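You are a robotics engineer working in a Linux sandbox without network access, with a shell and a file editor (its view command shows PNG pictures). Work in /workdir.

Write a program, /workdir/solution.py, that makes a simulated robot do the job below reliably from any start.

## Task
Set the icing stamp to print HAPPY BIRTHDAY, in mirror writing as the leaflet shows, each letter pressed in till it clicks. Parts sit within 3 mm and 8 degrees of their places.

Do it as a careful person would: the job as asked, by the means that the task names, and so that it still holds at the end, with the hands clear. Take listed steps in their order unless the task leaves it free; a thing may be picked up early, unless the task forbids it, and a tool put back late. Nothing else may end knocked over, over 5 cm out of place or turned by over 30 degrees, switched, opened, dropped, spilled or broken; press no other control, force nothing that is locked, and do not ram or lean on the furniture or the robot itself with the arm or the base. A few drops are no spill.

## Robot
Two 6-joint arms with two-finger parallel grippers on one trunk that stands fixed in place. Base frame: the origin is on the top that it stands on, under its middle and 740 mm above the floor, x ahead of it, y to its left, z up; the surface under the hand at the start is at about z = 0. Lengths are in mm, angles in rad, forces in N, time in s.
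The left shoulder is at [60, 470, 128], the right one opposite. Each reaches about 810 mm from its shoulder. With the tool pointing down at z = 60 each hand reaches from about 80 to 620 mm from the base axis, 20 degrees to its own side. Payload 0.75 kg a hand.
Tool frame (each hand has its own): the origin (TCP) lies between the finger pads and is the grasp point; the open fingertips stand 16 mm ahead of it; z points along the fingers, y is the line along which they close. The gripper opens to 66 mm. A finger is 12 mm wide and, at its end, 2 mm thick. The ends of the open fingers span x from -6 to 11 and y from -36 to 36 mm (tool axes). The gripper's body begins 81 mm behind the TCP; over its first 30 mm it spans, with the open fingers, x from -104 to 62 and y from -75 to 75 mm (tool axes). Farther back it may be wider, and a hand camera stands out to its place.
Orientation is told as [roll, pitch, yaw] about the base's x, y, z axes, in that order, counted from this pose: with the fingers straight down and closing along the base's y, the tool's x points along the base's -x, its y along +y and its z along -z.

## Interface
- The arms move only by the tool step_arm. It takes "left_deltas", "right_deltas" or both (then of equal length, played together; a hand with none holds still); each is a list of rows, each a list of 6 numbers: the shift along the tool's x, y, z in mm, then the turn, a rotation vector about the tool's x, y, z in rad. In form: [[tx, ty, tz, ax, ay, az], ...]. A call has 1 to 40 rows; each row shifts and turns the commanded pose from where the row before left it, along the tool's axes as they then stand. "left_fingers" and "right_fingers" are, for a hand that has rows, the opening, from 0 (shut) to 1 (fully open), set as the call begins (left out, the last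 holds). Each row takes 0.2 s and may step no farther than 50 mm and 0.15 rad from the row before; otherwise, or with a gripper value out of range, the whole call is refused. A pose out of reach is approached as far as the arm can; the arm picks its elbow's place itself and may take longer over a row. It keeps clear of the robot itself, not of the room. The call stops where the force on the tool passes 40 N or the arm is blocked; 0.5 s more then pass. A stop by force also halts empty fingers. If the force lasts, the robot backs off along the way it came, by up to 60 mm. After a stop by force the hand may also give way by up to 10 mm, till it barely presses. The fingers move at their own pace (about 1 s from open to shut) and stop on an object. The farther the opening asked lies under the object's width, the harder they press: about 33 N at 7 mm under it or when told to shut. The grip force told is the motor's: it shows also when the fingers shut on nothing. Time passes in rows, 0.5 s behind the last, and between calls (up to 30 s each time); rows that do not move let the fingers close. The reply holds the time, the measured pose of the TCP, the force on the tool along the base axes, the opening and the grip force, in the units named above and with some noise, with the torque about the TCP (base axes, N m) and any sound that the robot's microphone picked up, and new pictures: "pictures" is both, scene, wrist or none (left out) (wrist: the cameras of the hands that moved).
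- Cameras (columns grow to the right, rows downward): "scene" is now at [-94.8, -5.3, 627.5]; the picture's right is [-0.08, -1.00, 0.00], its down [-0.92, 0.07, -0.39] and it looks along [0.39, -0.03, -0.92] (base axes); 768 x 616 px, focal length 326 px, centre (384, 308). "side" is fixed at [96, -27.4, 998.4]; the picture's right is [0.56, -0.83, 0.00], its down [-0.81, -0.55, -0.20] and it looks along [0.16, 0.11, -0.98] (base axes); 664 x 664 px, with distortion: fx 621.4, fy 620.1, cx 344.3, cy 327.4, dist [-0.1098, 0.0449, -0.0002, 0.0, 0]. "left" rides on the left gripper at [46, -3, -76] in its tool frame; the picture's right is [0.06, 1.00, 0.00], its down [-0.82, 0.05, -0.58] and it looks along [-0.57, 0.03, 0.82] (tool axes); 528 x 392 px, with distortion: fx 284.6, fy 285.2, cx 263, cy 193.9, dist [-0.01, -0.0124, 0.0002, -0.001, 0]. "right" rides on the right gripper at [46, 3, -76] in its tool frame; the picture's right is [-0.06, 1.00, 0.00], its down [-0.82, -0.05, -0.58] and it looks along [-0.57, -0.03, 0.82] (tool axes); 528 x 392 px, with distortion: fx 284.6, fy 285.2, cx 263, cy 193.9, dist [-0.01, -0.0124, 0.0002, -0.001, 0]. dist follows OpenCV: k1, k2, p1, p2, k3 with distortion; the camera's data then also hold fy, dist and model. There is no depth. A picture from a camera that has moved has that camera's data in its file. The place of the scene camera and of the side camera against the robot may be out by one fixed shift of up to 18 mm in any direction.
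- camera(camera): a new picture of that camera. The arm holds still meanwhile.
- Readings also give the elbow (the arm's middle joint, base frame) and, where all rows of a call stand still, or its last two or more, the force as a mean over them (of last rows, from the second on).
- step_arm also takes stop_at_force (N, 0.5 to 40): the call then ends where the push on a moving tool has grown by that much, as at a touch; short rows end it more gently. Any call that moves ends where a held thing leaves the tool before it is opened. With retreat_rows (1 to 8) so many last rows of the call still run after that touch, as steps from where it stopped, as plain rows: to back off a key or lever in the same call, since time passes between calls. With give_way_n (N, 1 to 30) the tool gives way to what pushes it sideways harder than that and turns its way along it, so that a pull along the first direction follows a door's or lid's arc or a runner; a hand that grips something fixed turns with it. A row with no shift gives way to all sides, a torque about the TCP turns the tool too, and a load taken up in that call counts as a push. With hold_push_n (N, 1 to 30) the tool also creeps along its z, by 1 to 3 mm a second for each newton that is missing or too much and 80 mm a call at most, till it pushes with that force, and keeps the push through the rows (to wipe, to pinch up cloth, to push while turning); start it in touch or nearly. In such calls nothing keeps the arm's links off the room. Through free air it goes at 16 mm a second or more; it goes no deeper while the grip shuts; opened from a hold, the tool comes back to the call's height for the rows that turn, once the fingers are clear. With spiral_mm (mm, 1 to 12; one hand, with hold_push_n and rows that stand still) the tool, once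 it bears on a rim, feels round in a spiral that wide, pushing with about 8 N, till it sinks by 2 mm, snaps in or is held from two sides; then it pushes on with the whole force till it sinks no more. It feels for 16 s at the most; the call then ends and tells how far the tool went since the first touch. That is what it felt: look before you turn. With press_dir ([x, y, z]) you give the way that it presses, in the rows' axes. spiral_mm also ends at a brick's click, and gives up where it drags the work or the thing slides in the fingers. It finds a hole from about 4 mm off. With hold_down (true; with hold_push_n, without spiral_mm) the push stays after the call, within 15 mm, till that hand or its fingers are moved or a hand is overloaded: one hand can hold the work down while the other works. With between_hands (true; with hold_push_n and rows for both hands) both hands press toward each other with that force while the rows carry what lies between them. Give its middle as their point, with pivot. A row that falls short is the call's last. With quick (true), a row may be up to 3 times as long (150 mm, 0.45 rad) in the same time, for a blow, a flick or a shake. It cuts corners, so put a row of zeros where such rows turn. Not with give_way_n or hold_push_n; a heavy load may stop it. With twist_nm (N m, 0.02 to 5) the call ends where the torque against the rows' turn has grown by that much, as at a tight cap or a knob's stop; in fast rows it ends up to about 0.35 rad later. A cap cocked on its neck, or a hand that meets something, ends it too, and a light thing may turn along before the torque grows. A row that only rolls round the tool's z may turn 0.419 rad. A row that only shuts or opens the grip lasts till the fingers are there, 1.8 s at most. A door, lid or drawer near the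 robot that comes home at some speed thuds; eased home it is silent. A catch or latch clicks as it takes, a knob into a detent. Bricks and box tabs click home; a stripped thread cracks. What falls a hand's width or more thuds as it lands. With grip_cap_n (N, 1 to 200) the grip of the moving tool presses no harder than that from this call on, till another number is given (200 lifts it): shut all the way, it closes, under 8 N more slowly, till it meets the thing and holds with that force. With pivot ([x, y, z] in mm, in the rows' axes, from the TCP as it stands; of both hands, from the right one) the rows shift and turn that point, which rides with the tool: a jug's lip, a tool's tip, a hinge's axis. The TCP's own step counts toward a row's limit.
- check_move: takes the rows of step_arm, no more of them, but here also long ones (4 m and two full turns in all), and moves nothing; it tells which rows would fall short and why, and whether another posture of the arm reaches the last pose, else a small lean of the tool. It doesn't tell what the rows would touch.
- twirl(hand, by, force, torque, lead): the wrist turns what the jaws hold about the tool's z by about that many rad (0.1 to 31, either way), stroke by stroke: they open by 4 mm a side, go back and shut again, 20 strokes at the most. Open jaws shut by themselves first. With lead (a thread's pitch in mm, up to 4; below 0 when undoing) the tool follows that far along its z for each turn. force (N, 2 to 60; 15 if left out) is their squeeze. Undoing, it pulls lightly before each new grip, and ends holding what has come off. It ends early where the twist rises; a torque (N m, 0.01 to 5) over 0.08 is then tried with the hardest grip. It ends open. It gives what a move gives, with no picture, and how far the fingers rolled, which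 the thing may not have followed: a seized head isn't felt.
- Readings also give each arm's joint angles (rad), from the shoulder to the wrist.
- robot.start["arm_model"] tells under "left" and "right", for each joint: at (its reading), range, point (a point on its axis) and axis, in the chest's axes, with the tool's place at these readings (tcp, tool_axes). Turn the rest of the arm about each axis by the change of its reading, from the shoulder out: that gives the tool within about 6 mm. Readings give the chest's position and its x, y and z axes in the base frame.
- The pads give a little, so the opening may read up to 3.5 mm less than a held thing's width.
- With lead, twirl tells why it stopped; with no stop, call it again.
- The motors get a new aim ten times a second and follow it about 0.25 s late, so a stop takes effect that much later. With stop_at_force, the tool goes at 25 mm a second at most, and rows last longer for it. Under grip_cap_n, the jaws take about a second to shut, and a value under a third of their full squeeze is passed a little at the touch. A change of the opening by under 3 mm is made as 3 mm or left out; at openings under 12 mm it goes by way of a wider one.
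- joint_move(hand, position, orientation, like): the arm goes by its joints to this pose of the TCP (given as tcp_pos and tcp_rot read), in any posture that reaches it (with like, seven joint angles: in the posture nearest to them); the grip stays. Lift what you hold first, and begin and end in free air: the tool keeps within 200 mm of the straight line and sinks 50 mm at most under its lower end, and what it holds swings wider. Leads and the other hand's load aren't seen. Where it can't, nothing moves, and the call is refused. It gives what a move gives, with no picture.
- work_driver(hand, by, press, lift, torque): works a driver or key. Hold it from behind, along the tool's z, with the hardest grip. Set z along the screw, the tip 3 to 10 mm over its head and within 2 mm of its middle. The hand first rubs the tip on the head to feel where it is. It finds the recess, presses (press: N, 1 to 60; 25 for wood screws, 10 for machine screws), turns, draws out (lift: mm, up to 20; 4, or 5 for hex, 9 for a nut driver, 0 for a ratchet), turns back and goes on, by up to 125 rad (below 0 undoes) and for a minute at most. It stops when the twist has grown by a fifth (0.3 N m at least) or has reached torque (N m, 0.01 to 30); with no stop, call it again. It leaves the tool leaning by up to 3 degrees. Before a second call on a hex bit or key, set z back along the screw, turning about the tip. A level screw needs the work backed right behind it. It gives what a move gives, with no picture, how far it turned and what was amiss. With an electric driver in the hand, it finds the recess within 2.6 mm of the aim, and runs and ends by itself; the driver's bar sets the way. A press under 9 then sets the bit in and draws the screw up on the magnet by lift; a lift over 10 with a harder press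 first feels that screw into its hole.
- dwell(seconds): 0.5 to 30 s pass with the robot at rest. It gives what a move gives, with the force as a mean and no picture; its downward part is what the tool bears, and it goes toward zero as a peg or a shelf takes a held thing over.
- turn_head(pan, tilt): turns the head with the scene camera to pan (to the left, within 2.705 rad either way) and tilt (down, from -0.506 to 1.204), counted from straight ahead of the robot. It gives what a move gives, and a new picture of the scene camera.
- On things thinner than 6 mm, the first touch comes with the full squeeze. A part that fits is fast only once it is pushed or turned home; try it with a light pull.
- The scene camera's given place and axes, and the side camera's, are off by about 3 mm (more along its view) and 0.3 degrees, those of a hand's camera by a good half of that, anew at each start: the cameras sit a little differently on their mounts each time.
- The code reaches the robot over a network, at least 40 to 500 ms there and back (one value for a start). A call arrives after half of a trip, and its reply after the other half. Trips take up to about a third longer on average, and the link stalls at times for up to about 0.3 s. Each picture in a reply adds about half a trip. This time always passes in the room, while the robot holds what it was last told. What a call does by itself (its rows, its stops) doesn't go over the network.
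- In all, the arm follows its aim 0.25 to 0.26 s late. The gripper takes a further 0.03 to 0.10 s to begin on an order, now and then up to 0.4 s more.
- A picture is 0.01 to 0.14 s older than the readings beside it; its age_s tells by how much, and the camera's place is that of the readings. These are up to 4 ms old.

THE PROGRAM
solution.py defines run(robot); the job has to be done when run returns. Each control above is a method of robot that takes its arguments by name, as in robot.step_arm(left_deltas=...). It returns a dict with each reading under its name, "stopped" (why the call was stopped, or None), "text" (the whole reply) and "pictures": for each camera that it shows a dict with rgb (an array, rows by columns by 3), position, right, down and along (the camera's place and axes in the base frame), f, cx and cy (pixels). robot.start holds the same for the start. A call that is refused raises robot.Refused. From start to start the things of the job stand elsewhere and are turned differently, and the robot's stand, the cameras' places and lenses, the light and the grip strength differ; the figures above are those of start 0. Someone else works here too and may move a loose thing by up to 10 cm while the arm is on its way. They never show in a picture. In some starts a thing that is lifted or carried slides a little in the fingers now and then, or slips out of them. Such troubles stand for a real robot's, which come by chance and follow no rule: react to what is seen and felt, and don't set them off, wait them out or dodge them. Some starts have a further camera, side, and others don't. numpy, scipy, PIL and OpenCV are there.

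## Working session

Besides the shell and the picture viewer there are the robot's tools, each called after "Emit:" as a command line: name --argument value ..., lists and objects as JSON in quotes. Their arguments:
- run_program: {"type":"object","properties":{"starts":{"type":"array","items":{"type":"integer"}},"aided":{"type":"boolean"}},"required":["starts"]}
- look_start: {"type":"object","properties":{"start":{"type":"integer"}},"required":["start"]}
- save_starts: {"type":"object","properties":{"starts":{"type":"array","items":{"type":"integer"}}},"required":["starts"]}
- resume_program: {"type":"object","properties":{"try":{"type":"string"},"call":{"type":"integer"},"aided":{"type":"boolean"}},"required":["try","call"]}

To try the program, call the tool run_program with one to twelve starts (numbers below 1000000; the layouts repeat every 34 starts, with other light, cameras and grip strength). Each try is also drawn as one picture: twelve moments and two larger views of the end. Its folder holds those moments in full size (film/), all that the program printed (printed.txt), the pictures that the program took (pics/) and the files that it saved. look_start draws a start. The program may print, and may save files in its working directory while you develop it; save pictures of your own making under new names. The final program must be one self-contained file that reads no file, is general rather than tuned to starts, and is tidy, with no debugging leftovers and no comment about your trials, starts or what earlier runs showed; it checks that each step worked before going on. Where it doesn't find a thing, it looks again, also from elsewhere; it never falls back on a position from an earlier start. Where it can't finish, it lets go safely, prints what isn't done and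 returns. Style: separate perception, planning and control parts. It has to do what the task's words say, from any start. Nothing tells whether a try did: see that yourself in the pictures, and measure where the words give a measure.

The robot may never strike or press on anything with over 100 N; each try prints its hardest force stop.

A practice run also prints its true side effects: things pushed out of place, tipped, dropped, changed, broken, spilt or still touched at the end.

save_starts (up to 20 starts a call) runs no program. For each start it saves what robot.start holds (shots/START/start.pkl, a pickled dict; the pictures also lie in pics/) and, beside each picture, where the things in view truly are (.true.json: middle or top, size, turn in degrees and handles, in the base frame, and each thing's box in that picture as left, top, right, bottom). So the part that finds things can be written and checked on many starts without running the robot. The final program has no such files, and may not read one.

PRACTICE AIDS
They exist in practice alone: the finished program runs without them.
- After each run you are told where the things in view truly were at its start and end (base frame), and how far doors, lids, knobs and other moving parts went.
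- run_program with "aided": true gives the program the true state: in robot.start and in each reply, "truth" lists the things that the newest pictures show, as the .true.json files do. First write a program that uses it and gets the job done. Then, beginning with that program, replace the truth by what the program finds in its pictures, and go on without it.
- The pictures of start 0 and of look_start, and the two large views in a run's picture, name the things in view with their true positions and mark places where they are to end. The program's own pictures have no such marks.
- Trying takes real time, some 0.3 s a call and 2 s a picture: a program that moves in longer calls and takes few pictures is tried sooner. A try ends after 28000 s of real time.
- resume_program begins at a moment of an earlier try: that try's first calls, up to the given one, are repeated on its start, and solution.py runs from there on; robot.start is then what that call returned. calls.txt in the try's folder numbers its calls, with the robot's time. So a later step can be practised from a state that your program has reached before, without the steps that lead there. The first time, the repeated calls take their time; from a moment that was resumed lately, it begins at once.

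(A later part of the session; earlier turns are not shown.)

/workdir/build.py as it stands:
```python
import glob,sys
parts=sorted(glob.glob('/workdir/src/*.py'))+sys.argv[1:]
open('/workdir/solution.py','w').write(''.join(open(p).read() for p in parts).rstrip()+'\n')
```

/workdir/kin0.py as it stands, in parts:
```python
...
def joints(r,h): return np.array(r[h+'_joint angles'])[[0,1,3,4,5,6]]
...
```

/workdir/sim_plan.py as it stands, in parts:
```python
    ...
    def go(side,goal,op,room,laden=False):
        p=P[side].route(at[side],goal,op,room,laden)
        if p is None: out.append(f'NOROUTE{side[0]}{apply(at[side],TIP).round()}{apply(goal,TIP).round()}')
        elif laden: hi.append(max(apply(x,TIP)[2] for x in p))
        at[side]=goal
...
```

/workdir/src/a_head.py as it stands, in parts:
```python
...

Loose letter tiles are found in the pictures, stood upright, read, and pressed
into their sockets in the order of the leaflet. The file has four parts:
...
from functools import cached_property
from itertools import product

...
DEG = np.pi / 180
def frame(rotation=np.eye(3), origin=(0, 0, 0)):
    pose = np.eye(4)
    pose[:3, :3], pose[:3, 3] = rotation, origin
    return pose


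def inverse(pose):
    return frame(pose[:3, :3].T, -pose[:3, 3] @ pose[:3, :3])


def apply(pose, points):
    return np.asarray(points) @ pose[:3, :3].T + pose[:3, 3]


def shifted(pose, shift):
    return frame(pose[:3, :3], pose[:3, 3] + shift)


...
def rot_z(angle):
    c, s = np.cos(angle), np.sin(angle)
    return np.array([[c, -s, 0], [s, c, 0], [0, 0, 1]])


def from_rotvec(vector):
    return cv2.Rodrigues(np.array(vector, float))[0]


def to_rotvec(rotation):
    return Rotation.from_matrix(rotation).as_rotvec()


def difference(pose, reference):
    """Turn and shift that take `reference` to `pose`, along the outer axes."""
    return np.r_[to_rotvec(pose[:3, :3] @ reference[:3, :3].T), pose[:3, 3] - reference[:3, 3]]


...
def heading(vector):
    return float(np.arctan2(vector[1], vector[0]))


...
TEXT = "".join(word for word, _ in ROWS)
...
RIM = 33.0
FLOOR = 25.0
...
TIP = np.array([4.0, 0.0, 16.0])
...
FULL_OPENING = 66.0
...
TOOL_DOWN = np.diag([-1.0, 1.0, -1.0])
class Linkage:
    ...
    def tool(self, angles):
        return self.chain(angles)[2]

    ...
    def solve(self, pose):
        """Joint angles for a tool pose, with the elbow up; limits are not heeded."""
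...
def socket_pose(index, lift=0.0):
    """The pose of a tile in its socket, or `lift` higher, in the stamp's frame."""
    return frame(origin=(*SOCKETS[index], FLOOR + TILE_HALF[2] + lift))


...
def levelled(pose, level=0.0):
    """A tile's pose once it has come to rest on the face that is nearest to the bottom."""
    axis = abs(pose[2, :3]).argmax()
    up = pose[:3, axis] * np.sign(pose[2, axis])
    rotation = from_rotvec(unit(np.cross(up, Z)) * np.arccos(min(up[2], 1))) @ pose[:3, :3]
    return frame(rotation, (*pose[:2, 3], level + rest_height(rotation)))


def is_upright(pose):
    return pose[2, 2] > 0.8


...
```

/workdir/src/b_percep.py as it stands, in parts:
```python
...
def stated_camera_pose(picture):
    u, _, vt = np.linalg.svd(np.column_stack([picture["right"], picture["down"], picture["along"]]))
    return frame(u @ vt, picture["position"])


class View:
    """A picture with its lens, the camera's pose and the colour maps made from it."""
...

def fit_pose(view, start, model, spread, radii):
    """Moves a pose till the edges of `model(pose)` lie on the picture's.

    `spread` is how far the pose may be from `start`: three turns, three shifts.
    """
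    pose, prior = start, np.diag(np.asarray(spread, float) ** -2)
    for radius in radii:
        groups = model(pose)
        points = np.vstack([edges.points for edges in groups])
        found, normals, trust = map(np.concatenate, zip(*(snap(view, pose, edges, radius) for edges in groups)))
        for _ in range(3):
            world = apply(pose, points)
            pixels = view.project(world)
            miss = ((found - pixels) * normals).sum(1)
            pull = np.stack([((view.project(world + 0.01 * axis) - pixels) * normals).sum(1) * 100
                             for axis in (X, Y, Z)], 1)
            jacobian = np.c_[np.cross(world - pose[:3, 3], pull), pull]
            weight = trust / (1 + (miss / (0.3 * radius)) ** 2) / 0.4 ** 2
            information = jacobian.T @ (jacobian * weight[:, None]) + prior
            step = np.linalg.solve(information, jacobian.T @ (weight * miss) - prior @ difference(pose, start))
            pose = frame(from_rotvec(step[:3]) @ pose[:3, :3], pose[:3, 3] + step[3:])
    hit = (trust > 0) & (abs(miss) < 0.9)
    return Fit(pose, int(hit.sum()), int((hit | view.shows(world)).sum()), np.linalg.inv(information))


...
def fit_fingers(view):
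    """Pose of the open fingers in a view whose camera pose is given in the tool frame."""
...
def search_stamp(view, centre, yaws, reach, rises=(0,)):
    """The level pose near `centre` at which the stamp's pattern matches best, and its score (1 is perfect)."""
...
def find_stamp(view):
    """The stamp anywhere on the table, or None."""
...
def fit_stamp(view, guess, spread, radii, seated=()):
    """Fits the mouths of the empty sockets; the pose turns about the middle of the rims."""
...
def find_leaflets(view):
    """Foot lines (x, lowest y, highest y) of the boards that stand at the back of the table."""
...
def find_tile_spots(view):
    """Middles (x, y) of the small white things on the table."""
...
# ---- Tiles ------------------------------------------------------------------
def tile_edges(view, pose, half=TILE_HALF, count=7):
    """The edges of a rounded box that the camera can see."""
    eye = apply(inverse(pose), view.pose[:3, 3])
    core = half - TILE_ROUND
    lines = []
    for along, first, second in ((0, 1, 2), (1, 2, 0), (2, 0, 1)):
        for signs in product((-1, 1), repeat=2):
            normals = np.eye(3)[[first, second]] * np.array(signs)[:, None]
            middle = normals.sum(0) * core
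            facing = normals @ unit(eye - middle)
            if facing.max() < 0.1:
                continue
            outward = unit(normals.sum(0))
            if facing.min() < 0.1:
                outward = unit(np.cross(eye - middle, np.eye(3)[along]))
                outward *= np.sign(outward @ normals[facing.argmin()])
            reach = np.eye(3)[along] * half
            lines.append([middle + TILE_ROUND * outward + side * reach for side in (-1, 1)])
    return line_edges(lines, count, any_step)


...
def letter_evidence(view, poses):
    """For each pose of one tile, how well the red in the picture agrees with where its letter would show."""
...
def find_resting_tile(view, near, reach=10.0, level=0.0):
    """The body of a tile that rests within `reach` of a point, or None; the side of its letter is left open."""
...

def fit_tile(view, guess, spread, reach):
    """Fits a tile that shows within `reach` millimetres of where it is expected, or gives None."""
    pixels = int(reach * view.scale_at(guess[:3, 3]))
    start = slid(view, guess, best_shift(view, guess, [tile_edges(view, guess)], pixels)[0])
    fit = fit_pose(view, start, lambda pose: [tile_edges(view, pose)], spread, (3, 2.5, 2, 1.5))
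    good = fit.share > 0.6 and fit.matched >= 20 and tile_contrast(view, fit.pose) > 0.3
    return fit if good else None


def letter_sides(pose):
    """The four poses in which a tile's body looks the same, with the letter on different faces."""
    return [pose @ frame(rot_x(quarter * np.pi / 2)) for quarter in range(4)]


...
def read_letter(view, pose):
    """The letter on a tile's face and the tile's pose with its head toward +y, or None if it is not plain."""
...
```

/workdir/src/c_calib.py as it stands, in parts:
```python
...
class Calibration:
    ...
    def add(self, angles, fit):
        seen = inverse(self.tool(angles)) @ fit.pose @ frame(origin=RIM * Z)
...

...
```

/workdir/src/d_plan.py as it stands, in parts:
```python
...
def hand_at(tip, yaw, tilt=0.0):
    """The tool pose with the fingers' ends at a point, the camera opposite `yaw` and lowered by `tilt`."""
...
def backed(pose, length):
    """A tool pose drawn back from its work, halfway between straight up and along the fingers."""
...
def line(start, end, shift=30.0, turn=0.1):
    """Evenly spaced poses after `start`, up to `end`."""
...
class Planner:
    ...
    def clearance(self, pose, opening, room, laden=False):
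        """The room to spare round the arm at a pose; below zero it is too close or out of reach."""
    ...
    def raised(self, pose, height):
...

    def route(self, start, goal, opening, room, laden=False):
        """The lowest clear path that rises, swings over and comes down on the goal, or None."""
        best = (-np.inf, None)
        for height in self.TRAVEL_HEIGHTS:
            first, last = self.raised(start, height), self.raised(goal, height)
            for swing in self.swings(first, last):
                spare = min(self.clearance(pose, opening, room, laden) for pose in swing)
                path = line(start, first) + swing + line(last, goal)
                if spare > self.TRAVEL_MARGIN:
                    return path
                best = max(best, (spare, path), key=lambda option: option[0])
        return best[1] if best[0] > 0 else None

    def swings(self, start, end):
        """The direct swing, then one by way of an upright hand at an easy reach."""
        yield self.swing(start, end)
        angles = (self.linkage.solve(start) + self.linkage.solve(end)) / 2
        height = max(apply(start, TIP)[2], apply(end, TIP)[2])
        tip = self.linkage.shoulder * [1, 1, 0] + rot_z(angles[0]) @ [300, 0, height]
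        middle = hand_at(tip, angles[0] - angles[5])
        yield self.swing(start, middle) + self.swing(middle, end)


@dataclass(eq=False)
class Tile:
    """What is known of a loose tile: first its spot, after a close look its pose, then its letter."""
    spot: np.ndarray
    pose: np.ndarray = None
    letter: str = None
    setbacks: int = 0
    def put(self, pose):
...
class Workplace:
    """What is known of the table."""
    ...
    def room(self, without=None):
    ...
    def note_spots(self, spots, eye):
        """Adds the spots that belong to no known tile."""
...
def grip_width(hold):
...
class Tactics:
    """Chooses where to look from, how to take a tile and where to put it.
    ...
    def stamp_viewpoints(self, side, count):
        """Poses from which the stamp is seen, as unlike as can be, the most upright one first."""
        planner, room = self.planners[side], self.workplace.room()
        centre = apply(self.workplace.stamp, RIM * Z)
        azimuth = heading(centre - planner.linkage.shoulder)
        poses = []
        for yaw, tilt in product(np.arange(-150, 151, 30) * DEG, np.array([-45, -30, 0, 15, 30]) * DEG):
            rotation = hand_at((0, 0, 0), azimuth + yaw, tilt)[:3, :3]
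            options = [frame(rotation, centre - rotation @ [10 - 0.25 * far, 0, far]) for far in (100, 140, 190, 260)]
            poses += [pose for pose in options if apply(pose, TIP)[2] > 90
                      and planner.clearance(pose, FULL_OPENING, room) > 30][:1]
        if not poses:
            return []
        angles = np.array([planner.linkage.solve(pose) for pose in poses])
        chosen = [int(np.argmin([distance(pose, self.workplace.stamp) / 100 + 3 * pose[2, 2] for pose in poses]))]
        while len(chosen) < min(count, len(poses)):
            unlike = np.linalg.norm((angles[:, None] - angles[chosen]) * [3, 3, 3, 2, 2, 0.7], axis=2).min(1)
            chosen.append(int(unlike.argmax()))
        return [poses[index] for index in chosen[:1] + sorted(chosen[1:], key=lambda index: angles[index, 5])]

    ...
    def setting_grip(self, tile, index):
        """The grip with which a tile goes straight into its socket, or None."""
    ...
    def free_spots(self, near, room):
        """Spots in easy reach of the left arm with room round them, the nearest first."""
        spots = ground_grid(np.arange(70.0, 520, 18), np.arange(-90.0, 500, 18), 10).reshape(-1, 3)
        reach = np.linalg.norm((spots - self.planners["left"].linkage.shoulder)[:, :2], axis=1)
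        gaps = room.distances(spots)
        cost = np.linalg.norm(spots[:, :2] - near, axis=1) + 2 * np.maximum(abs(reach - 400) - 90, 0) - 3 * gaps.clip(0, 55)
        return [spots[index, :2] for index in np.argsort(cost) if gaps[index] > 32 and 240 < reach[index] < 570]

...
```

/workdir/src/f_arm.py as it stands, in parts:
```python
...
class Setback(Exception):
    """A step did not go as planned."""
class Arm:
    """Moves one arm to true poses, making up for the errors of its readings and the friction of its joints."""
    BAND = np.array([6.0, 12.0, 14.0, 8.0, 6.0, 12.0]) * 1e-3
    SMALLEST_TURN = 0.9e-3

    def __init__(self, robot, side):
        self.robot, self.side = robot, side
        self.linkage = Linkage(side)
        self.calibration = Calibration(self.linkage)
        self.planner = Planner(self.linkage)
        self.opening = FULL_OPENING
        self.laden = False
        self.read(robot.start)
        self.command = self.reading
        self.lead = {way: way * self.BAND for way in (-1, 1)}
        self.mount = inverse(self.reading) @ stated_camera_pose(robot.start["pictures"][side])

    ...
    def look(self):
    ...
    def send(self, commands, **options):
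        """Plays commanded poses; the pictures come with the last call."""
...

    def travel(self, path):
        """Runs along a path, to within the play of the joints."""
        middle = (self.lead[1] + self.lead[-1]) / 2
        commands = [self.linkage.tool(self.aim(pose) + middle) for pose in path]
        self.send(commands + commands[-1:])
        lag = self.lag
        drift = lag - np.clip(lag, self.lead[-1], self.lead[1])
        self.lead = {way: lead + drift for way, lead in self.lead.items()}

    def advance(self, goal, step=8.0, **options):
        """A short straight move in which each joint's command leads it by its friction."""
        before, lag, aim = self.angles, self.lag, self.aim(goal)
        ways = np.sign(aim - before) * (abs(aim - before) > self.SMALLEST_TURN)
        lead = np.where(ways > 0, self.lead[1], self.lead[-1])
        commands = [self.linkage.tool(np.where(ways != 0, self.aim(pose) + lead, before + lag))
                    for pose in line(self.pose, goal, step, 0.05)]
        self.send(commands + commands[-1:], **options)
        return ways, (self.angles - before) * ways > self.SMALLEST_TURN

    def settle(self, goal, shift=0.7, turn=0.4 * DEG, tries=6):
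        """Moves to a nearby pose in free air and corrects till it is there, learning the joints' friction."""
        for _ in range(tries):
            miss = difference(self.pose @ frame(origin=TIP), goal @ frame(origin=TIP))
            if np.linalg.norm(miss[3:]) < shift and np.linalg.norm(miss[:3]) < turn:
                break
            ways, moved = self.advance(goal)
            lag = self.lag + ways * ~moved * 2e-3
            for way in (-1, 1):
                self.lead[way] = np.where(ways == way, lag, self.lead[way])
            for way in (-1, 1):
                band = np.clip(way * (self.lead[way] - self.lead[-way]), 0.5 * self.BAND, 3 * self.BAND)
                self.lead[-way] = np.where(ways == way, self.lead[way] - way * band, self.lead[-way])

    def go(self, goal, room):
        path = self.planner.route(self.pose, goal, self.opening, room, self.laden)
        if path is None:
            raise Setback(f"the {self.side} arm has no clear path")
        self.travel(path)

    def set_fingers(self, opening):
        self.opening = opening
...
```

```bash
cd /workdir && python - <<'EOF'
s=open('src/d_plan.py').read()
a=s.index('    def route(self');b=s.index('@dataclass(eq=False)')
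s=s[:a]+'''    def route(self, start, goal, opening, room, laden=False):
        """The lowest clear path that rises, swings over and comes down on the goal, or None."""
        best = (-np.inf, None)
        for height in self.TRAVEL_HEIGHTS:
            first, last = self.raised(start, height), self.raised(goal, height)
            for detour, swing in enumerate(self.swings(first, last)):
                spare = self.TRAVEL_MARGIN
                for pose in swing:
                    spare = min(spare, self.clearance(pose, opening, room, laden)) if spare > -1 else spare
                merit = spare - height / 60 - 0.5 * detour
                if spare > -1 and merit > best[0]:
                    best = (merit, line(start, first) + swing + line(last, goal))
                if spare == self.TRAVEL_MARGIN:
                    return best[1]
        return best[1]

    def swings(self, start, end):
        """The direct swing, then some in which the hand turns upright at an easy reach."""
        yield self.swing(start, end)
        ends = np.array([self.linkage.solve(start), self.linkage.solve(end)])
        height = max(apply(start, TIP)[2], apply(end, TIP)[2])
        inward = -np.sign(self.linkage.shoulder[1])
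        for azimuth in (inward * np.clip(inward * ends[:, 0].mean(), 0.35, 1.1), inward * 0.8):
            tip = self.linkage.shoulder * [1, 1, 0] + rot_z(azimuth) @ [330, 0, height]
            stops = [start, *(hand_at(tip, azimuth - np.clip(roll, -2.8, 2.8)) for roll in ends[:, 5]), end]
            yield [pose for a, b in zip(stops, stops[1:]) for pose in self.swing(a, b)]


'''+s[b:]
a=s.index('        for yaw, tilt in product(np.arange(-150, 151, 30)');b=s.index('        if not poses:')
s=s[:a]+'''        leans = [np.zeros(3)] + [rot_z(azimuth + way * DEG) @ Y * -angle * DEG
                                 for way in (0, 40, -40, 90, -90, 180) for angle in (25, 42)]
        for lean, yaw in product(leans, np.arange(-150, 151, 50) * DEG):
            rotation = from_rotvec(lean) @ rot_z(azimuth + yaw) @ TOOL_DOWN
            if (rotation @ [-0.33, 0, 0.94])[2] > -0.68:
                continue
            options = (frame(rotation, centre - rotation @ [20 - 0.33 * far, 0, far]) for far in (100, 140, 190, 250, 320))
            poses += islice((pose for pose in options if apply(pose, TIP)[2] > 90
                             and planner.clearance(pose, FULL_OPENING, room) > 30), 1)
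'''+s[b:]
s=s.replace("np.arange(70.0, 520, 18), np.arange(-90.0, 500, 18)","np.arange(100.0, 520, 18), np.arange(-90.0, 410, 18)")
open('src/d_plan.py','w').write(s)
s=open('src/a_head.py').read()
s=s.replace("from itertools import product","from itertools import islice, product")
open('src/a_head.py','w').write(s)
s=open('src/b_percep.py').read()
s=s.replace('''def fit_pose(view, start, model, spread, radii):''','''def fit_pose(view, start, model, spread, radii, axes=np.eye(3)):''').replace('''three turns, three shifts.
    """
    pose, prior = start, np.diag(np.asarray(spread, float) ** -2)
''','''three turns and three shifts along `axes`.
    """
    both = np.kron(np.eye(2), axes)
    pose, prior = start, both @ np.diag(np.asarray(spread, float) ** -2) @ both.T
''').replace("def fit_tile(view, guess, spread, reach):","def fit_tile(view, guess, spread, reach, axes=np.eye(3)):").replace("spread, (3, 2.5, 2, 1.5))","spread, (3, 2.5, 2, 1.5), axes)")
open('src/b_percep.py','w').write(s)

s=open('src/f_arm.py').read()
s=s.replace('''    BAND = np.array([6.0, 12.0, 14.0, 8.0, 6.0, 12.0]) * 1e-3
    SMALLEST_TURN = 0.9e-3
''','''    FRICTION = np.array([5.5, 8.0, 6.0, 2.0, 1.5, 5.0]) * 1e-3
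    SMALLEST_TURN = np.array([1.0, 1.0, 1.5, 7.0, 7.0, 7.0]) * 1e-3
''').replace('''        self.lead = {way: way * self.BAND for way in (-1, 1)}
''','''        self.sag, self.friction = np.zeros(6), self.FRICTION.copy()
''')
a=s.index('    def travel(self');b=s.index('    def go(self')
s=s[:a]+'''    def travel(self, path):
        """Runs along a path, to within the play of the joints."""
        commands = [self.linkage.tool(self.aim(pose) + self.sag) for pose in path]
        self.send(commands + commands[-1:])
        self.sag = np.clip(self.sag, self.lag - self.friction, self.lag + self.friction)

    def fine_aim(self, goal):
        """Like `aim`, but wrist joints that are nearly right stay, and the large joints make up for them."""
        aim = self.aim(goal)
        aim[3:] = np.where(abs(aim - self.angles) > self.SMALLEST_TURN, aim, self.angles)[3:]
        tip = apply(self.calibration.tool(aim), TIP)
        effects = [(apply(self.calibration.tool(aim + turn), TIP) - tip) / 1e-4 for turn in 1e-4 * np.eye(6)[:3]]
        aim[:3] += np.linalg.solve(np.transpose(effects), apply(goal, TIP) - tip)
        return aim

    def advance(self, goal, boost=0.0, **options):
        """A short move in which each joint's command leads it by its sag and friction."""
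        before, lag, aim = self.angles, self.lag, self.fine_aim(goal)
        ways = np.sign(aim - before) * (abs(aim - before) > self.SMALLEST_TURN)
        lead = self.sag + ways * (self.friction + boost)
        count = len(line(self.pose, goal, 7.0, 0.04))
        commands = [self.linkage.tool(np.where(ways != 0, angles + lead, before + lag))
                    for angles in np.linspace(before, aim, count + 1)[1:]]
        self.send(commands + commands[-1:], **options)
        return ways, (self.angles - before) * ways > 1e-3

    def settle(self, goal, shift=1.0, turn=DEG, tries=6):
        """Moves to a nearby pose in free air and corrects till it is there, learning how the joints lag."""
        boost = np.zeros(6)
        for count in range(tries):
            miss = difference(self.pose @ frame(origin=TIP), goal @ frame(origin=TIP))
            if np.linalg.norm(miss[3:] * [1, 1, 0.6]) < shift and np.linalg.norm(miss[:3]) < turn:
                break
            ways, moved = self.advance(goal, boost)
            surprise = (self.lag - self.sag - ways * self.friction) * moved
            self.sag += surprise * (0.4 if count else 0.7)
            self.friction = np.clip(self.friction + 0.15 * bool(count) * ways * surprise, 0, 2.5 * self.FRICTION)
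            boost = (boost + 2e-3) * ((ways != 0) & ~moved)

'''+s[b:]
open('src/f_arm.py','w').write(s)
EOF
cat > src/g_job.py <<'EOF'
class Job:
    """The job from start to end; each step checks its outcome and raises Setback if it is amiss."""
    PARKING = {"left": hand_at((260, 450, 320), -0.1), "right": hand_at((290, -420, 320), 0.2)}
    GAZE = {"pan": 0.4, "tilt": 1.05}

    def __init__(self, robot):
        self.robot = robot
        self.arms = {side: Arm(robot, side) for side in ("left", "right")}
        self.workplace = Workplace(leaflets=[(430, -700, 600)])
        self.tactics = Tactics({side: arm.planner for side, arm in self.arms.items()}, self.workplace)
        self.scene_shift = np.zeros(3)
        self.calibrated = set()
        self.parked = set()

    # ---- Getting ready
    def park(self, side):
        if side not in self.parked:
            self.arms[side].go(self.PARKING[side], self.workplace.room())
            self.parked.add(side)

    def use(self, side):
        """An arm, with the other one out of its way."""
        self.park("right" if side == "left" else "left")
        self.parked.discard(side)
        if side not in self.calibrated:
            self.calibrate(self.arms[side])
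        return self.arms[side]

    def scene_view(self):
        for side in ("right", "left"):
            self.park(side)
        picture = self.robot.turn_head(**self.GAZE)["pictures"]["scene"]
        return View(picture, shifted(stated_camera_pose(picture), self.scene_shift))

    def prepare(self):
        """Finds the stamp and the leaflets, and ties the left arm and the scene camera to the stamp."""
        view = self.scene_view()
        stamp = find_stamp(view)
        if stamp is None:
            raise Setback("the stamp is not to be seen")
        seen = fit_stamp(view, stamp, [0.004, 0.004, 0.02, 5, 5, 8], (2, 1.5, 1.5)).pose
        self.workplace.stamp = laid_flat(seen)
        self.workplace.leaflets = [(x - 20, low - 20, high + 20) for x, low, high in find_leaflets(view)]
        self.use("left")
        self.scene_shift = self.workplace.stamp[:3, 3] - seen[:3, 3]
        view.pose = shifted(view.pose, self.scene_shift)
        self.workplace.leaflets = find_leaflets(view)
        self.workplace.note_spots(find_tile_spots(view), view.pose[:3, 3])
        self.use("right")

    def calibrate(self, arm):
        """Learns where the camera sits on the hand and, from looks at the stamp, the errors of the joints."""
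        first, workplace = not self.calibrated, self.workplace
        expected, spread = workplace.stamp, [12, 12, 0.4 * DEG] if first else [1, 1, 0.2 * DEG]
        stamp, fingers = expected, []
        for pose in self.tactics.stamp_viewpoints(arm.side, 10 if first else 6):
            arm.go(pose, workplace.room())
            view = arm.look()
            if not fingers:
                fingers = [fit_fingers(View(arm.reply["pictures"][arm.side], arm.mount))]
                arm.mount = inverse(fingers[0].pose) @ arm.mount
                view.pose = arm.pose @ arm.mount
            guess = stamp
            if len(arm.calibration.sights) < 3:
                yaws = heading(stamp[:3, 0]) + np.arange(-10, 10.1, 1.5) * DEG
                guess = search_stamp(view, stamp[:2, 3], yaws, 45, (-16, -8, 0, 8, 16))[1]
            fit = fit_stamp(view, guess, [0.08] * 3 + [10] * 3, (5, 4, 3, 2, 1.5))
            if fit.matched > 60 and fit.share > 0.5:
                arm.calibration.add(arm.angles, fit)
                stamp = arm.calibration.solve(expected, np.array(spread))
        if first:
            workplace.stamp = stamp
        self.calibrated.add(arm.side)

    def survey(self):
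        view = self.scene_view()
        self.workplace.note_spots(find_tile_spots(view), view.pose[:3, 3])

    # ---- Looking at tiles
    def inspect(self, tile):
        """Finds a tile's pose and the side of its letter; reads the letter if it is on top."""
        used, body, evidence = [], None, np.zeros(4)
        for _ in range(4):
            viewpoint = self.tactics.viewpoint(tile.spot, used)
            if viewpoint is None:
                break
            arm = self.use(viewpoint[0])
            arm.opening = FULL_OPENING
            arm.go(viewpoint[1], self.workplace.room())
            used.append(viewpoint[1])
            view = arm.look()
            fit = find_resting_tile(view, tile.spot, 14) if body is None else fit_tile(view, body, RESTING, 6)
            if fit is None:
                if body is None and len(used) > 1:
                    break
                continue
            body, tile.spot = fit.pose, fit.pose[:2, 3]
            evidence += letter_evidence(view, letter_sides(body))
            second, first = np.sort(evidence)[-2:]
            if first - second > 3 or len(used) == 4:
                tile.put(levelled(letter_sides(body)[evidence.argmax()]))
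                if not is_upright(tile.pose) or self.read(tile, view, letter_sides(body)[evidence.argmax()]):
                    return
        self.workplace.tiles.remove(tile)
        self.workplace.blanks.append(tile.spot)
        raise Setback(f"no tile is to be made out at {tile.spot.round()}")

    def read(self, tile, view, pose):
        reading = read_letter(view, pose)
        if reading is not None:
            tile.letter = reading[0]
            tile.put(levelled(reading[1]))
        return reading is not None

    # ---- Handling tiles
    def take(self, tile, grip):
        """Takes a tile and lifts it clear."""
        arm = self.use(grip.side)
        arm.opening = grip.opening
        hover = backed(tile.pose @ grip.hold, Tactics.HOVER)
        arm.go(hover, self.workplace.room())
        fit = fit_tile(arm.look(), tile.pose, RESTING, 8)
        if fit is None:
            tile.pose = None
            raise Setback("a tile is not where it was")
        tile.put(levelled(fit.pose))
        goal = shifted(tile.pose, np.clip(fit.pose[2, 3] - tile.pose[2, 3], -2.5, 2.5) * Z) @ grip.hold
        arm.settle(backed(goal, 20), 1.5)
        arm.settle(goal, 1.5, tries=2)
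        arm.set_fingers(0)
        if abs(arm.width + 1 - grip_width(grip.hold)) > 2.5:
            tile.pose = None
            raise Setback(f"the fingers shut to {arm.width:.0f} mm")
        arm.laden = True
        arm.travel(line(arm.pose, backed(goal, Tactics.HOVER)))
        return arm

    def carry(self, tile, move):
        """Takes a tile, puts it down as planned and looks at how it has come to rest."""
        arm = self.take(tile, move.grip)
        goal = move.place @ move.grip.hold
        arm.go(backed(goal, Tactics.HOVER), self.workplace.room(tile))
        arm.settle(backed(goal, 12), 2.0, tries=2)
        arm.settle(goal, 2.0, tries=1)
        arm.set_fingers(move.grip.opening)
        arm.laden = False
        tile.put(levelled(move.place))
        arm.travel(line(arm.pose, backed(goal, Tactics.HOVER)))
        view = arm.look()
        fit = fit_tile(view, tile.pose, RESTING, 7)
        if fit is None or is_upright(tile.pose) and not self.read(tile, view, fit.pose):
            tile.pose = None
        elif not is_upright(tile.pose):
            tile.put(levelled(fit.pose))

    def fetch(self, index):
        """A tile that stands ready for a socket, and the grip for it."""
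        tiles = self.workplace.tiles
        while True:
            fitting = [tile for tile in tiles if tile.letter == TEXT[index]] or [tile for tile in tiles if not tile.letter]
            if not fitting:
                raise Setback(f"no {TEXT[index]} is to be found")
            tile = min(fitting, key=lambda tile: (tile.setbacks, tile.pose is None,
                                                  np.linalg.norm(tile.spot - self.workplace.stamp[:2, 3])))
            if tile.pose is None:
                self.inspect(tile)
                continue
            grip = self.tactics.setting_grip(tile, index) if tile.letter else None
            if grip is not None:
                return tile, grip
            move = self.tactics.move(tile, index if tile.letter else None)
            if move is None:
                tile.setbacks += 1
                raise Setback(f"the tile at {tile.spot.round()} cannot be taken")
            self.carry(tile, move)

    # ---- Setting tiles
    def sight_socket(self, arm, hold, stamp):
        """One look that tells how the tile sits in the fingers and where the stamp is."""
        view = arm.look()
        tile = fit_tile(view, arm.pose @ inverse(hold), [1.5 * DEG, 6 * DEG, 1.5 * DEG, 3, 0.5, 2], 4, arm.pose[:3, :3])
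        fit = fit_stamp(view, stamp, [0.3 * DEG, 0.3 * DEG, DEG, 4, 4, 2], (8, 6, 4, 3, 2), self.workplace.seated)
        if tile is None:
            raise Setback("the tile is not to be seen in the fingers")
        return inverse(tile.pose) @ arm.pose, fit.pose

    def insert(self, tile, grip, index):
        arm = self.take(tile, grip)
        hold, stamp, depth = grip.hold, self.workplace.stamp, RIM - FLOOR
        arm.go(stamp @ socket_pose(index, depth + 26) @ hold, self.workplace.room(tile))
        hold, stamp = self.sight_socket(arm, hold, stamp)
        arm.settle(stamp @ socket_pose(index, depth + 8) @ hold, 1.5)
        hold, stamp = self.sight_socket(arm, hold, stamp)
        arm.settle(stamp @ socket_pose(index, depth + 2.5) @ hold, 0.7, tries=8)
        self.press(arm, hold, stamp, index)
        arm.set_fingers(30)
        arm.laden = False
        arm.travel(line(arm.pose, shifted(arm.pose, 35 * Z)))
        self.workplace.tiles.remove(tile)
        self.workplace.seated.append(index)
        self.workplace.stamp = laid_flat(stamp)
        arm.look()


EOF
python - <<'EOF'
s=open('/workdir/src/a_head.py').read()
s=s.replace('''def is_upright''','''def laid_flat(pose):
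    return frame(rot_z(heading(pose[:3, 0])), (*pose[:2, 3], 0))


def is_upright''')
open('/workdir/src/a_head.py','w').write(s)
s=open('/workdir/src/b_percep.py').read()
s=s.replace('''def tile_edges(''','''RESTING = [0.7 * DEG, 0.7 * DEG, 6 * DEG, 4, 4, 1.5]


def tile_edges(''')
open('/workdir/src/b_percep.py','w').write(s)
EOF
cat > dev_tail.py <<'EOF'
import pickle, sys, functools, traceback
np.set_printoptions(linewidth=200,suppress=True,precision=1)
LOG=[];CALLS=[0];TRACE=open('trace.txt','w')
def say(*a): print(f'[{CALLS[0]}]',*a,file=TRACE,flush=True)
class Spy:
    def __init__(s,robot): s._r=robot;s.start=robot.start;s.Refused=robot.Refused
    def __getattr__(s,name):
        f=getattr(s._r,name)
        def g(**k):
            CALLS[0]+=1;r=f(**k)
            extra=[l for l in r['text'].split('\n') if l and not l.startswith(('time','left','right','chest','head','truth'))]
            if r['stopped'] or extra: say('   reply',r['stopped'],[e[:300] for e in extra])
            return r
        return g
def wrap_(owner,name,show):
    f=owner[name] if isinstance(owner,dict) else getattr(owner,name)
    @functools.wraps(f)
    def g(*a,**k):
        r=f(*a,**k);show(r,*a,**k);return r
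    if isinstance(owner,dict): owner[name]=g
    else: setattr(owner,name,g)
def _look(r,arm):
    p={k:v for k,v in arm.reply['pictures'][arm.side].items() if k!='rgb'}
    LOG.append(dict(call=CALLS[0],side=arm.side,pic=p,pose=arm.pose,mount=arm.mount,angles=arm.angles,where=sys._getframe(2).f_code.co_name,fits=[],seated=list(JOB[0].workplace.seated),stamp=JOB[0].workplace.stamp))
wrap_(Arm,'look',_look)
def _fit(kind):
    def show(r,view,guess,*a,**k):
        c=sys._getframe(2).f_code.co_name
        if c in('find_resting_tile','<listcomp>'): return
        if LOG: LOG[-1]['fits'].append((kind,guess,r and r.pose))
        d='' if r is None else difference(r.pose,guess)*[57.3,57.3,57.3,1,1,1] if np.shape(guess)==(4,4) else r.pose[:3,3]-[*guess[:2],0]
        say('  ',c,kind,r and (r.matched,r.expected),d)
    return show
wrap_(globals(),'fit_tile',_fit('tile'));wrap_(globals(),'find_resting_tile',_fit('rest'));wrap_(globals(),'fit_stamp',_fit('stamp'))
wrap_(globals(),'read_letter',lambda r,*a:say('   read',r and r[0]))
wrap_(globals(),'letter_evidence',lambda r,*a:say('   evidence',r))
wrap_(Tactics,'move',lambda r,s,t,*a:say('move',t.spot,t.letter,r and (r.grip.side,round(r.grip.spare,1),'U' if is_upright(r.place) else 's',r.place[:2,3])))
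wrap_(Job,'fetch',lambda r,s,i:say('SET',i,TEXT[i],r[0].spot))
wrap_(Job,'calibrate',lambda r,s,arm:say('calibrated',arm.side,len(arm.calibration.sights),arm.calibration.offsets/DEG))
wrap_(Workplace,'note_spots',lambda r,s,*a:say('spots',len(s.tiles),[t.spot.round().tolist() for t in s.tiles if t.pose is None],s.leaflets))
_settle=Arm.settle
def settle_(self,goal,*a,**k):
    c=CALLS[0];_settle(self,goal,*a,**k);m=difference(self.pose@frame(origin=TIP),goal@frame(origin=TIP))
    say('     settle',a,CALLS[0]-c,m*[57.3,57.3,57.3,1,1,1])
Arm.settle=settle_
JOB=[]
wrap_(Job,'__init__',lambda r,s,*a:JOB.append(s))
EOF
cat > e3.py <<'EOF'
def press(self,arm,hold,stamp,index):
    def state(tag):
        P=inverse(stamp@socket_pose(index))@arm.pose@inverse(hold);b=apply(P,[0,0,-10])
        say(tag,'bottom',b+[0,0,10],to_rotvec(P[:3,:3])/DEG,'force',arm.force,'width',arm.width)
    state('before')
    down=[float(x) for x in -arm.pose[2,:3]]
    try: arm.send([arm.command]*5,hold_push_n=[15,22,28][index%3],spiral_mm=3,press_dir=down)
    except Setback as e: say(e)
    say(arm.reply['text'][:700] if index<1 else '');state('after')
    arm.command=arm.reading
Job.press=press
def run(robot):
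    job=Job(Spy(robot))
    try:
        job.prepare()
        for i in range(13):
            for k in range(3):
                try:
                    job.insert(*job.fetch(i),i);break
                except Setback as e:
                    say('SETBACK',e)
                    if any(a.laden for a in job.arms.values()): raise
        job.survey()
    finally: pickle.dump(LOG,open('log.pkl','wb'))
EOF
(python sim_plan.py 0 17 > /tmp/a.txt 2>&1 & python sim_plan.py 17 34 > /tmp/b.txt 2>&1; wait); cat /tmp/a.txt /tmp/b.txt | sed 's/ls lU//g; s/ lU//g; s/ [A-Z]\.//g; s/  */ /g' | tr '\n' '|'; python build.py dev_tail.py e3.py; python -c "import solution"
```

```text
0 4s 10 8 high []|1 6s 10 8 high []|2 5s 10 8 (3) high []|3 5s 10 8 rs high []|4 5s 10 8 (3) ls(3) high []|5 4s 10 8 high []|6 3s 10 8 rs high []|7 4s 10 8 (3) high []|8 7s 10 8 ls(3) high [130]|9 4s 10 8 NOROUTEl[478. 118. 40.][525. 474. 70.] rs high []|10 5s 10 8 ls NOROUTEl[352. 180. 39.][357. 170. 36.] high []|11 5s 10 8 high []|12 4s 10 8 rU high []|13 3s 10 8 (3) rs ls(2) high []|14 5s 10 8 (3) (2) high []|15 4s 10 6 (3) P12. Y12. rs D12. A12. Y12. high []|16 5s 10 8 ls(2) high []|17 4s 10 8 high []|18 4s 10 8 high []|19 4s 10 8 Y12. high []|20 4s 10 8 high []|21 6s 10 8 high []|22 5s 10 8 ls(2) high []|23 5s 10 8 high []|24 5s 10 8 ls NOROUTEl[148. 46. 36.][159. 28. 40.] high []|25 5s 10 8 (3) high []|26 4s 10 8 high []|27 4s 10 8 rs high []|28 5s 10 8 (3) high []|29 6s 10 8 ls NOROUTEl[95. 46. 36.][104. 28. 40.] (3) rs high []|30 4s 10 8 NOROUTEl[411. 198. 36.][409. 171. 40.](2) high []|31 5s 10 8 high []|32 5s 10 8 high []|33 5s 10 7 (2) high []|
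```

Emit:
run_program --starts '[10,13]' --aided true

```text
start 10: the program crashed; ended at 77 s after 23 calls; force stops 0; side effects: none; picture: runs/009_start10/film.png
truly, at the start (base frame, mm): icing stamp middle [255.0, 163.0, 17.0], turned -92.0 degrees; h-letter tile middle [336.0, 175.0, 8.0], turned 77.0 degrees; a-letter tile middle [173.0, 223.0, 8.0], turned -125.0 degrees; p-letter tile middle [332.0, 65.0, 8.0], turned -26.0 degrees; p-letter tile middle [354.0, 252.0, 8.0], turned -10.0 degrees; y-letter tile middle [121.0, -65.0, 8.0], turned -117.0 degrees; b-letter tile middle [252.0, 298.0, 8.0], turned -178.0 degrees; i-letter tile middle [282.0, -139.0, 8.0], turned 18.0 degrees; r-letter tile middle [60.0, 283.0, 8.0], turned -36.0 degrees; t-letter tile middle [355.0, 302.0, 8.0], turned -22.0 degrees; h-letter tile middle [73.0, 139.0, 8.0], turned 142.0 degrees; d-letter tile middle [134.0, 124.0, 8.0], turned -92.0 degrees; a-letter tile middle [144.0, 308.0, 8.0], turned 39.0 degrees; y-letter tile middle [89.0, 8.0, 8.0], turned -110.0 degrees; leaflet middle [539.0, -460.0, 133.0], turned -90.0 degrees; roller handle middle [285.0, -460.0, 103.0], turned -90.0 degrees
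truly, at the end (base frame, mm): icing stamp middle [255.0, 163.0, 17.0], turned -92.0 degrees; h-letter tile middle [336.0, 175.0, 8.0], turned 77.0 degrees; a-letter tile middle [173.0, 223.0, 8.0], turned -125.0 degrees; p-letter tile middle [332.0, 65.0, 8.0], turned -26.0 degrees; p-letter tile middle [354.0, 252.0, 8.0], turned -10.0 degrees; y-letter tile middle [121.0, -65.0, 8.0], turned -117.0 degrees; b-letter tile middle [252.0, 298.0, 8.0], turned -178.0 degrees; i-letter tile middle [282.0, -139.0, 8.0], turned 18.0 degrees; r-letter tile middle [60.0, 283.0, 8.0], turned -36.0 degrees; t-letter tile middle [355.0, 302.0, 8.0], turned -22.0 degrees; h-letter tile middle [73.0, 139.0, 8.0], turned 142.0 degrees; d-letter tile middle [134.0, 124.0, 8.0], turned -92.0 degrees; a-letter tile middle [144.0, 308.0, 8.0], turned 39.0 degrees; y-letter tile middle [89.0, 8.0, 8.0], turned -110.0 degrees; e-letter tile middle [238.0, 354.0, 11.0], turned 85.0 degrees; roller handle middle [285.0, -460.0, 103.0], turned -90.0 degrees
Traceback (most recent call last):
  File "solution.py", line 1471, in run
    job.prepare()
    ~~~~~~~~~~~^^
  File "solution.py", line 1249, in prepare
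    self.use("left")
    ~~~~~~~~^^^^^^^^
  File "solution.py", line 1231, in use
    self.calibrate(self.arms[side])
    ~~~~~~~~~~~~~~^^^^^^^^^^^^^^^^^
  File "solution.py", line 1428, in g
    r=f(*a,**k);show(r,*a,**k);return r
  File "solution.py", line 1262, in calibrate
    arm.go(pose, workplace.room())
    ~~~~~~^^^^^^^^^^^^^^^^^^^^^^^^
  File "solution.py", line 1199, in go
    self.travel(path)
    ~~~~~~~~~~~^^^^^^
  File "solution.py", line 1159, in travel
    self.send(commands + commands[-1:])
    ~~~~~~~~~^^^^^^^^^^^^^^^^^^^^^^^^^^
  File "solution.py", line 1150, in send
    raise Setback(f"the {self.side} arm was stopped: {self.reply['stopped']}")
<run_path>.Setback: the left arm was stopped: stopped in row 27 (left hand): the arm was blocked (upper arm on something outside); the commanded pose is now the measured one

start 13: the program ran to its end; ended at 1465 s after 648 calls; force stops 0; side effects: none; picture: runs/009_start13/film.png
truly, at the start (base frame, mm): icing stamp middle [297.0, 84.0, 17.0], turned -178.0 degrees; h-letter tile middle [422.0, 458.0, 8.0], turned -140.0 degrees; a-letter tile middle [253.0, 342.0, 8.0], turned 135.0 degrees; p-letter tile middle [486.0, -134.0, 8.0], turned 106.0 degrees; p-letter tile middle [336.0, 299.0, 8.0], turned -101.0 degrees; y-letter tile middle [163.0, -53.0, 8.0], turned -55.0 degrees; b-letter tile middle [335.0, 239.0, 8.0], turned 72.0 degrees; i-letter tile middle [384.0, -167.0, 8.0], turned 166.0 degrees; r-letter tile middle [489.0, 305.0, 8.0], turned -45.0 degrees; t-letter tile middle [246.0, 458.0, 8.0], turned -124.0 degrees; h-letter tile middle [226.0, -108.0, 8.0], turned -64.0 degrees; d-letter tile middle [293.0, 406.0, 8.0], turned -151.0 degrees;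 a-letter tile middle [430.0, 214.0, 8.0], turned 69.0 degrees; y-letter tile middle [480.0, -43.0, 8.0], turned 49.0 degrees; roller handle middle [385.0, -460.0, 103.0], turned -90.0 degrees; zigzag ring middle [356.0, -588.0, 5.0], turned 90.0 degrees
truly, at the end (base frame, mm): icing stamp middle [302.0, 66.0, 17.0], turned -180.0 degrees; h-letter tile middle [339.0, 198.0, 8.0], turned 116.0 degrees; a-letter tile middle [279.0, 41.0, 37.0], turned -179.0 degrees; p-letter tile middle [325.0, 42.0, 37.0], turned -179.0 degrees; p-letter tile middle [302.0, 42.0, 37.0], turned -180.0 degrees; y-letter tile middle [382.0, 125.0, 10.0], turned -177.0 degrees; b-letter tile middle [221.0, 85.0, 40.0], turned -180.0 degrees; i-letter tile middle [192.0, 166.0, 11.0], turned 57.0 degrees; r-letter tile middle [267.0, 87.0, 40.0], turned -180.0 degrees; t-letter tile middle [250.0, 170.0, 8.0], turned 95.0 degrees; h-letter tile middle [256.0, 41.0, 37.0], turned 1.0 degrees; d-letter tile middle [327.0, 174.0, 10.0], turned 173.0 degrees; a-letter tile middle [377.0, 171.0, 8.0], turned 45.0 degrees; y-letter tile middle [346.0, 66.0, 39.0], turned -180.0 degrees; roller handle middle [385.0, -460.0, 103.0], turned -90.0 degrees; spacer ring middle [279.0, -335.0, 5.0], turned 127.0 degrees
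```

```bash
cd /workdir && wc -l src/* | tail -8; tail -3 runs/009_start10/trace.txt; grep -v settle runs/009_start13/trace.txt | cut -c1-330 | head -120
```

```text
  231 src/a_head.py
  441 src/b_percep.py
   36 src/c_calib.py
  379 src/d_plan.py
  118 src/f_arm.py
  204 src/g_job.py
 1409 total
[20]    calibrate stamp (197, 250) [ 0.2  0.6 -0.  -0.3  0.6  1.1]
[22]    calibrate stamp (151, 210) [ 0.1 -0.7  0.1  0.5 -0.   1.3]
[23]    reply stopped in row 27 (left hand): the arm was blocked (upper arm on something outside); the commanded pose is now the measured one ['the left upper arm leant on something, up to 40 N', 'hardest press of base, trunk or arm so far: 36 N', 'stops so far: 1', 'stopped in row 27 (left hand): the arm was blocked (upper arm on something outside); the commanded pose is now the measured one']
[3]    prepare stamp (255, 260) [ 0.1  0.1  0.1 -1.6 -0.3  2.8]
[5]    calibrate stamp (213, 230) [ 1.2 -1.9 -0.1  0.2  0.8 -1.1]
[8]    calibrate stamp (201, 260) [ 0.3 -0.1 -0.2  0.5  0.5 -0.5]
[10]    calibrate stamp (173, 245) [-0.2  0.2 -0.5 -0.4 -0.6 -0.1]
[12]    calibrate stamp (211, 235) [-0.1  0.1 -0.  -0.4 -0.2 -0.1]
[14]    calibrate stamp (175, 254) [-2.1  0.4 -0.  -0.2 -1.8 -0.3]
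[16]    calibrate stamp (194, 260) [-0.9  0.5  0.1 -0.6 -0.4 -0.2]
[18]    calibrate stamp (206, 242) [-0.   0.3  0.2 -1.   0.5  2.2]
[20]    calibrate stamp (112, 235) [-0.6  1.7 -1.  -1.6  0.5  0.9]
[22]    calibrate stamp (157, 223) [-0.8  1.1 -0.  -0.3 -0.1 -0.6]
[24]    calibrate stamp (242, 260) [ 0.5 -0.5 -0.1  1.3  0.7  0.5]
[24] calibrated left 9 [ 0.1 -0.4  0.4 -2.2 -0.4 -2. ]
[24] spots 16 [[381.0, -172.0], [484.0, -139.0], [223.0, -115.0], [159.0, -59.0], [408.0, -59.0], [478.0, -48.0], [278.0, -7.0], [427.0, 210.0], [332.0, 234.0], [332.0, 295.0], [486.0, 301.0], [249.0, 337.0], [338.0, 348.0], [290.0, 402.0], [417.0, 454.0], [240.0, 454.0]] [(542.0, np.float64(-520.0), np.float64(-370.0)), (542.0,
[27]    calibrate stamp (186, 258) [-0.1 -1.7 -1.   1.2  0.4  0.2]
[29]    calibrate stamp (202, 228) [-0.9  0.6 -0.3 -0.9 -1.2 -0.1]
[31]    calibrate stamp (196, 224) [-2.1  0.  -0.2  0.4 -1.6 -0.1]
[33]    calibrate stamp (163, 219) [ 1.2  0.5 -0.   2.2  0.7  0.3]
[36]    calibrate stamp (228, 260) [-1.9 -0.6 -0.  -0.2 -1.9  0.1]
[38]    calibrate stamp (200, 260) [-1.2  0.3 -0.1  0.9 -0.3 -0.5]
[38] calibrated right 6 [-0.3 -0.9  1.1  1.4 -0.   0.3]
[41]    inspect rest (48, 49) [-6.3  2.4 11.2]
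[41]    evidence [79.1 -7.1  0.  -9.3]
[41]    read V
[43]    inspect rest (22, 28) [ 0.2 -0.5  9. ]
[43]    evidence [ 21.9  -7.9  -8.8 -10. ]
[43] move [332.1 233.6] None ('left', 23.9, 's', array([334., 216.]))
[45]    take tile (42, 49) [ 0.7  0.3  0.5  0.2 -0.8 -0.7]
[56]    carry tile (41, 49) [-0.2  0.2  0.4  0.8 -0.2  0.8]
[56] move [334.8 215.8] None ('left', 20.8, 'U', array([334., 216.]))
[59]    take tile (41, 47) [-1.2 -2.1 -0.9 -0.5 -0.9  0.3]
[69]    carry tile (46, 49) [ 0.3 -0.6  0.7  3.  -0.8 -0.3]
[69]    read B
[71]    inspect rest (63, 63) [-10.   -0.8  11.8]
[71]    evidence [ 71.3  -5.5   0.  -19.9]
[71]    read L
[73]    inspect rest None 
[75]    inspect rest None 
[75] SETBACK no tile is to be made out at [427. 210.]
[77]    inspect rest (39, 49) [-2.4  2.8  8.7]
[77]    evidence [ -9.9  -6.  -10.2  38. ]
[77] move [156.7 -56.6] None ('left', 37.2, 's', array([136., -18.]))
[79]    take tile (42, 49) [-0.7 -0.6  0.1 -0.   0.1  0.3]
[90]    carry tile (40, 48) [ 0.5  1.  -0.8  0.2  0.2  2.5]
[90] move [136.2 -17.8] None ('left', 19.4, 'U', array([136., -18.]))
[92]    take tile (45, 45) [ 0.6  1.3  1.6 -1.4  0.9  0.1]
[105]    carry tile (46, 49) [0.6 0.1 1.  0.9 0.3 0.8]
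[105]    read Y
[107]    inspect rest (22, 28) [-2.9  1.6  9.8]
[107]    evidence [-10.7 -10.   -7.7  16.4]
[107] move [ 219.9 -113.1] None ('left', 59.9, 's', array([208., -72.]))
[109]    take tile (42, 49) [ 0.5 -0.  -1.1 -0.3  0.2  0.3]
[122]    carry tile (45, 49) [-0.6 -0.7 -1.   1.8  0.3  0.6]
[122] move [209.8 -71.7] None ('left', 8.5, 'U', array([208., -18.]))
[124]    take tile (47, 49) [-0.8 -1.9 -0.1  0.6 -0.4  0.6]
[135]    carry tile (49, 49) [-0.1  0.2  0.1 -3.5 -1.2  0.6]
[135]    read H
[135] SET 0 H [204.5 -19.2]
[137]    take tile (48, 49) [-1.   1.1  0.  -0.1  0.3  0.7]
[149]    sight_socket tile (46, 47) [ 0.6 -1.6  0.8  1.6 -0.1  1.8]
[149]    sight_socket stamp (90, 106) [-0.3 -0.   0.  -0.4  0.1  0.1]
[151]    sight_socket tile (46, 47) [ 0.3 -0.  -0.1  0.1  0.1  0.1]
[151]    sight_socket stamp (72, 97) [-0.2 -0.   0.  -0.   0.   0.1]
[154] before bottom [ 0.1 -0.1  9.6] [-0.1 -0.3 -0.2] force [-3.5  6.5  0. ] width 18.9
[155]    reply stopped in row 5 (left hand): it sank and bears again, or is held from two sides; the commanded pose is now the measured one ['the left tool went since the first touch: [-3.2, 5.9, -7.1]', 'heard: snap', 'stopped in row 5 (left hand): it sank and bears again, or is held from two sides; the commanded pose is now th
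[155] the left arm was stopped: stopped in row 5 (left hand): it sank and bears again, or is held from two sides; the commanded pose is now the measured one
[155] time: 384.1
left_tcp_pos: [246.1, 58.8, 52.3]
left_tcp_rot: [0.031, 0.012, 3.122]
left_contact_force: [0.6, -2.6, 1.6]
left_mean force: [0.3, -0.91, 10.0]
left_wrist_torque: [0.18, 0.07, 0.0]
left_width: 18.9
left_grasp_force: 31.7
left_joint angles: [1.145, 0.407, 0.0, 1.606, 0.002, 1.094, -2.018]
left_elbow: [132.0, 311.9, 380.0]
right_tcp_pos: [296.1, -418.7, 343.9]
right_tcp_rot: [-0.014, -0.031, 0.204]
right_contact_force: [0.0, 0.3, -0.4]
right_mean force: [0.0, 0.06, 0.04]
right_wrist_torque: [0.01, -0.04, 0.01]
right_width: 66.1
right_grasp_force: 0.0
right_joint angles: [0.227, -0.335, 0.0, 1.522, -0.016, 1.925, 0.017]
right_elbow: [19.0, -480.1, 430.9]
left joints allow a turn abou
[155] after bottom [ 1.2 -2.1  1.7] [1.7 0.6 0.3] force [ 0.6 -2.6  1.6] width 18.9
[160]    inspect rest (21, 28) [ 0.6 -0.4  9.4]
[160]    evidence [ -9.3  16.8  -8.3 -10. ]
[160] move [333.  294.5] None ('left', 8.3, 'U', array([334., 288.]))
[162]    take tile (45, 48) [ 0.1  1.3  1.6  0.1  0.1 -0.3]
[173]    carry tile (49, 49) [ 0.  -0.   0.4 -2.5 -0.4  0.4]
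[173]    read P
[175]    inspect rest (22, 28) [-3.5 -1.5  9.7]
[175]    evidence [ -8.8  -8.   24.1 -10.2]
[175] move [475.  -49.6] None ('left', 25.9, 's', array([442., 162.]))
[177]    take tile (44, 47) [ 1.7  0.5 -0.7 -1.8  2.8  4. ]
[189]    carry tile (42, 42) [ 1.1 -1.6  1.6 -0.3  0.3  2.8]
[189] move [441.7 162.3] None ('left', 20.8, 'U', array([442., 162.]))
[191]    take tile (47, 47) [-1.5 -0.7 -2.2 -1.8 -2.9 -0.3]
[202]    carry tile (49, 49) [ 0.5  0.1 -4.3 -1.3  3.5  0.4]
[202]    read Y
[204]    inspect rest (21, 28) [2.1 0.1 8.9]
[204]    evidence [ 15.4  -7.8  -9.3 -10.2]
[204] move [250.8 337.2] None ('left', 3.2, 'U', array([262., 234.]))
[206]    take tile (46, 46) [-0.3  0.9  0.3 -0.4 -0.3 -0.7]
[217]    carry tile (49, 49) [-0.5 -0.2  0.6 -3.1  0.2  0. ]
[217]    read A
[217] SET 1 A [258.9 234.2]
[219]    take tile (48, 49) [ 0.3 -0.8  0.2 -0.2  0.6  0.9]
[226]    sight_socket tile (40, 41) [ 0.5 -1.2  0.3  1.1 -0.1  1.8]
[226]    sight_socket stamp (95, 109) [-0.3 -0.  -1.  -1.1  0.1  0.2]
[230]    sight_socket tile (39, 40) [-0.2 -0.6 -0.2 -0.2  0.  -0.4]
[230]    sight_socket stamp (69, 96) [-0.  -0.1 -0.   0.1  0.2 -0.1]
[237] before bottom [ 0.5 -0.3 10.1] [-0.1 -0.2 -0.2] force [ 3.2 -4.6 -2.2] width 18.9
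[238]    reply stopped in row 5 (left hand): it sank and bears again, or is held from two sides; the commanded pose is now the measured one ['the left tool went since the first touch: [-3.2, 3.1, -7.0]', 'heard: snap', 'stopped in row 5 (left hand): it sank and bears again, or is held from two sides; the commanded pose is now th
[238] the left arm was stopped: stopped in row 5 (left hand): it sank and bears again, or is held from two sides; the commanded pose is now the measured one
[238] 
[238] after bottom [1.6 0.  2.4] [ 1.9  1.1 -0.2] force [ 1.6 -4.4  1.9] width 18.9
[241] SET 2 P [331.5 287.6]
[243]    take tile (49, 49) [ 0.4 -0.8  0.7 -0.4  0.5  0.9]
```

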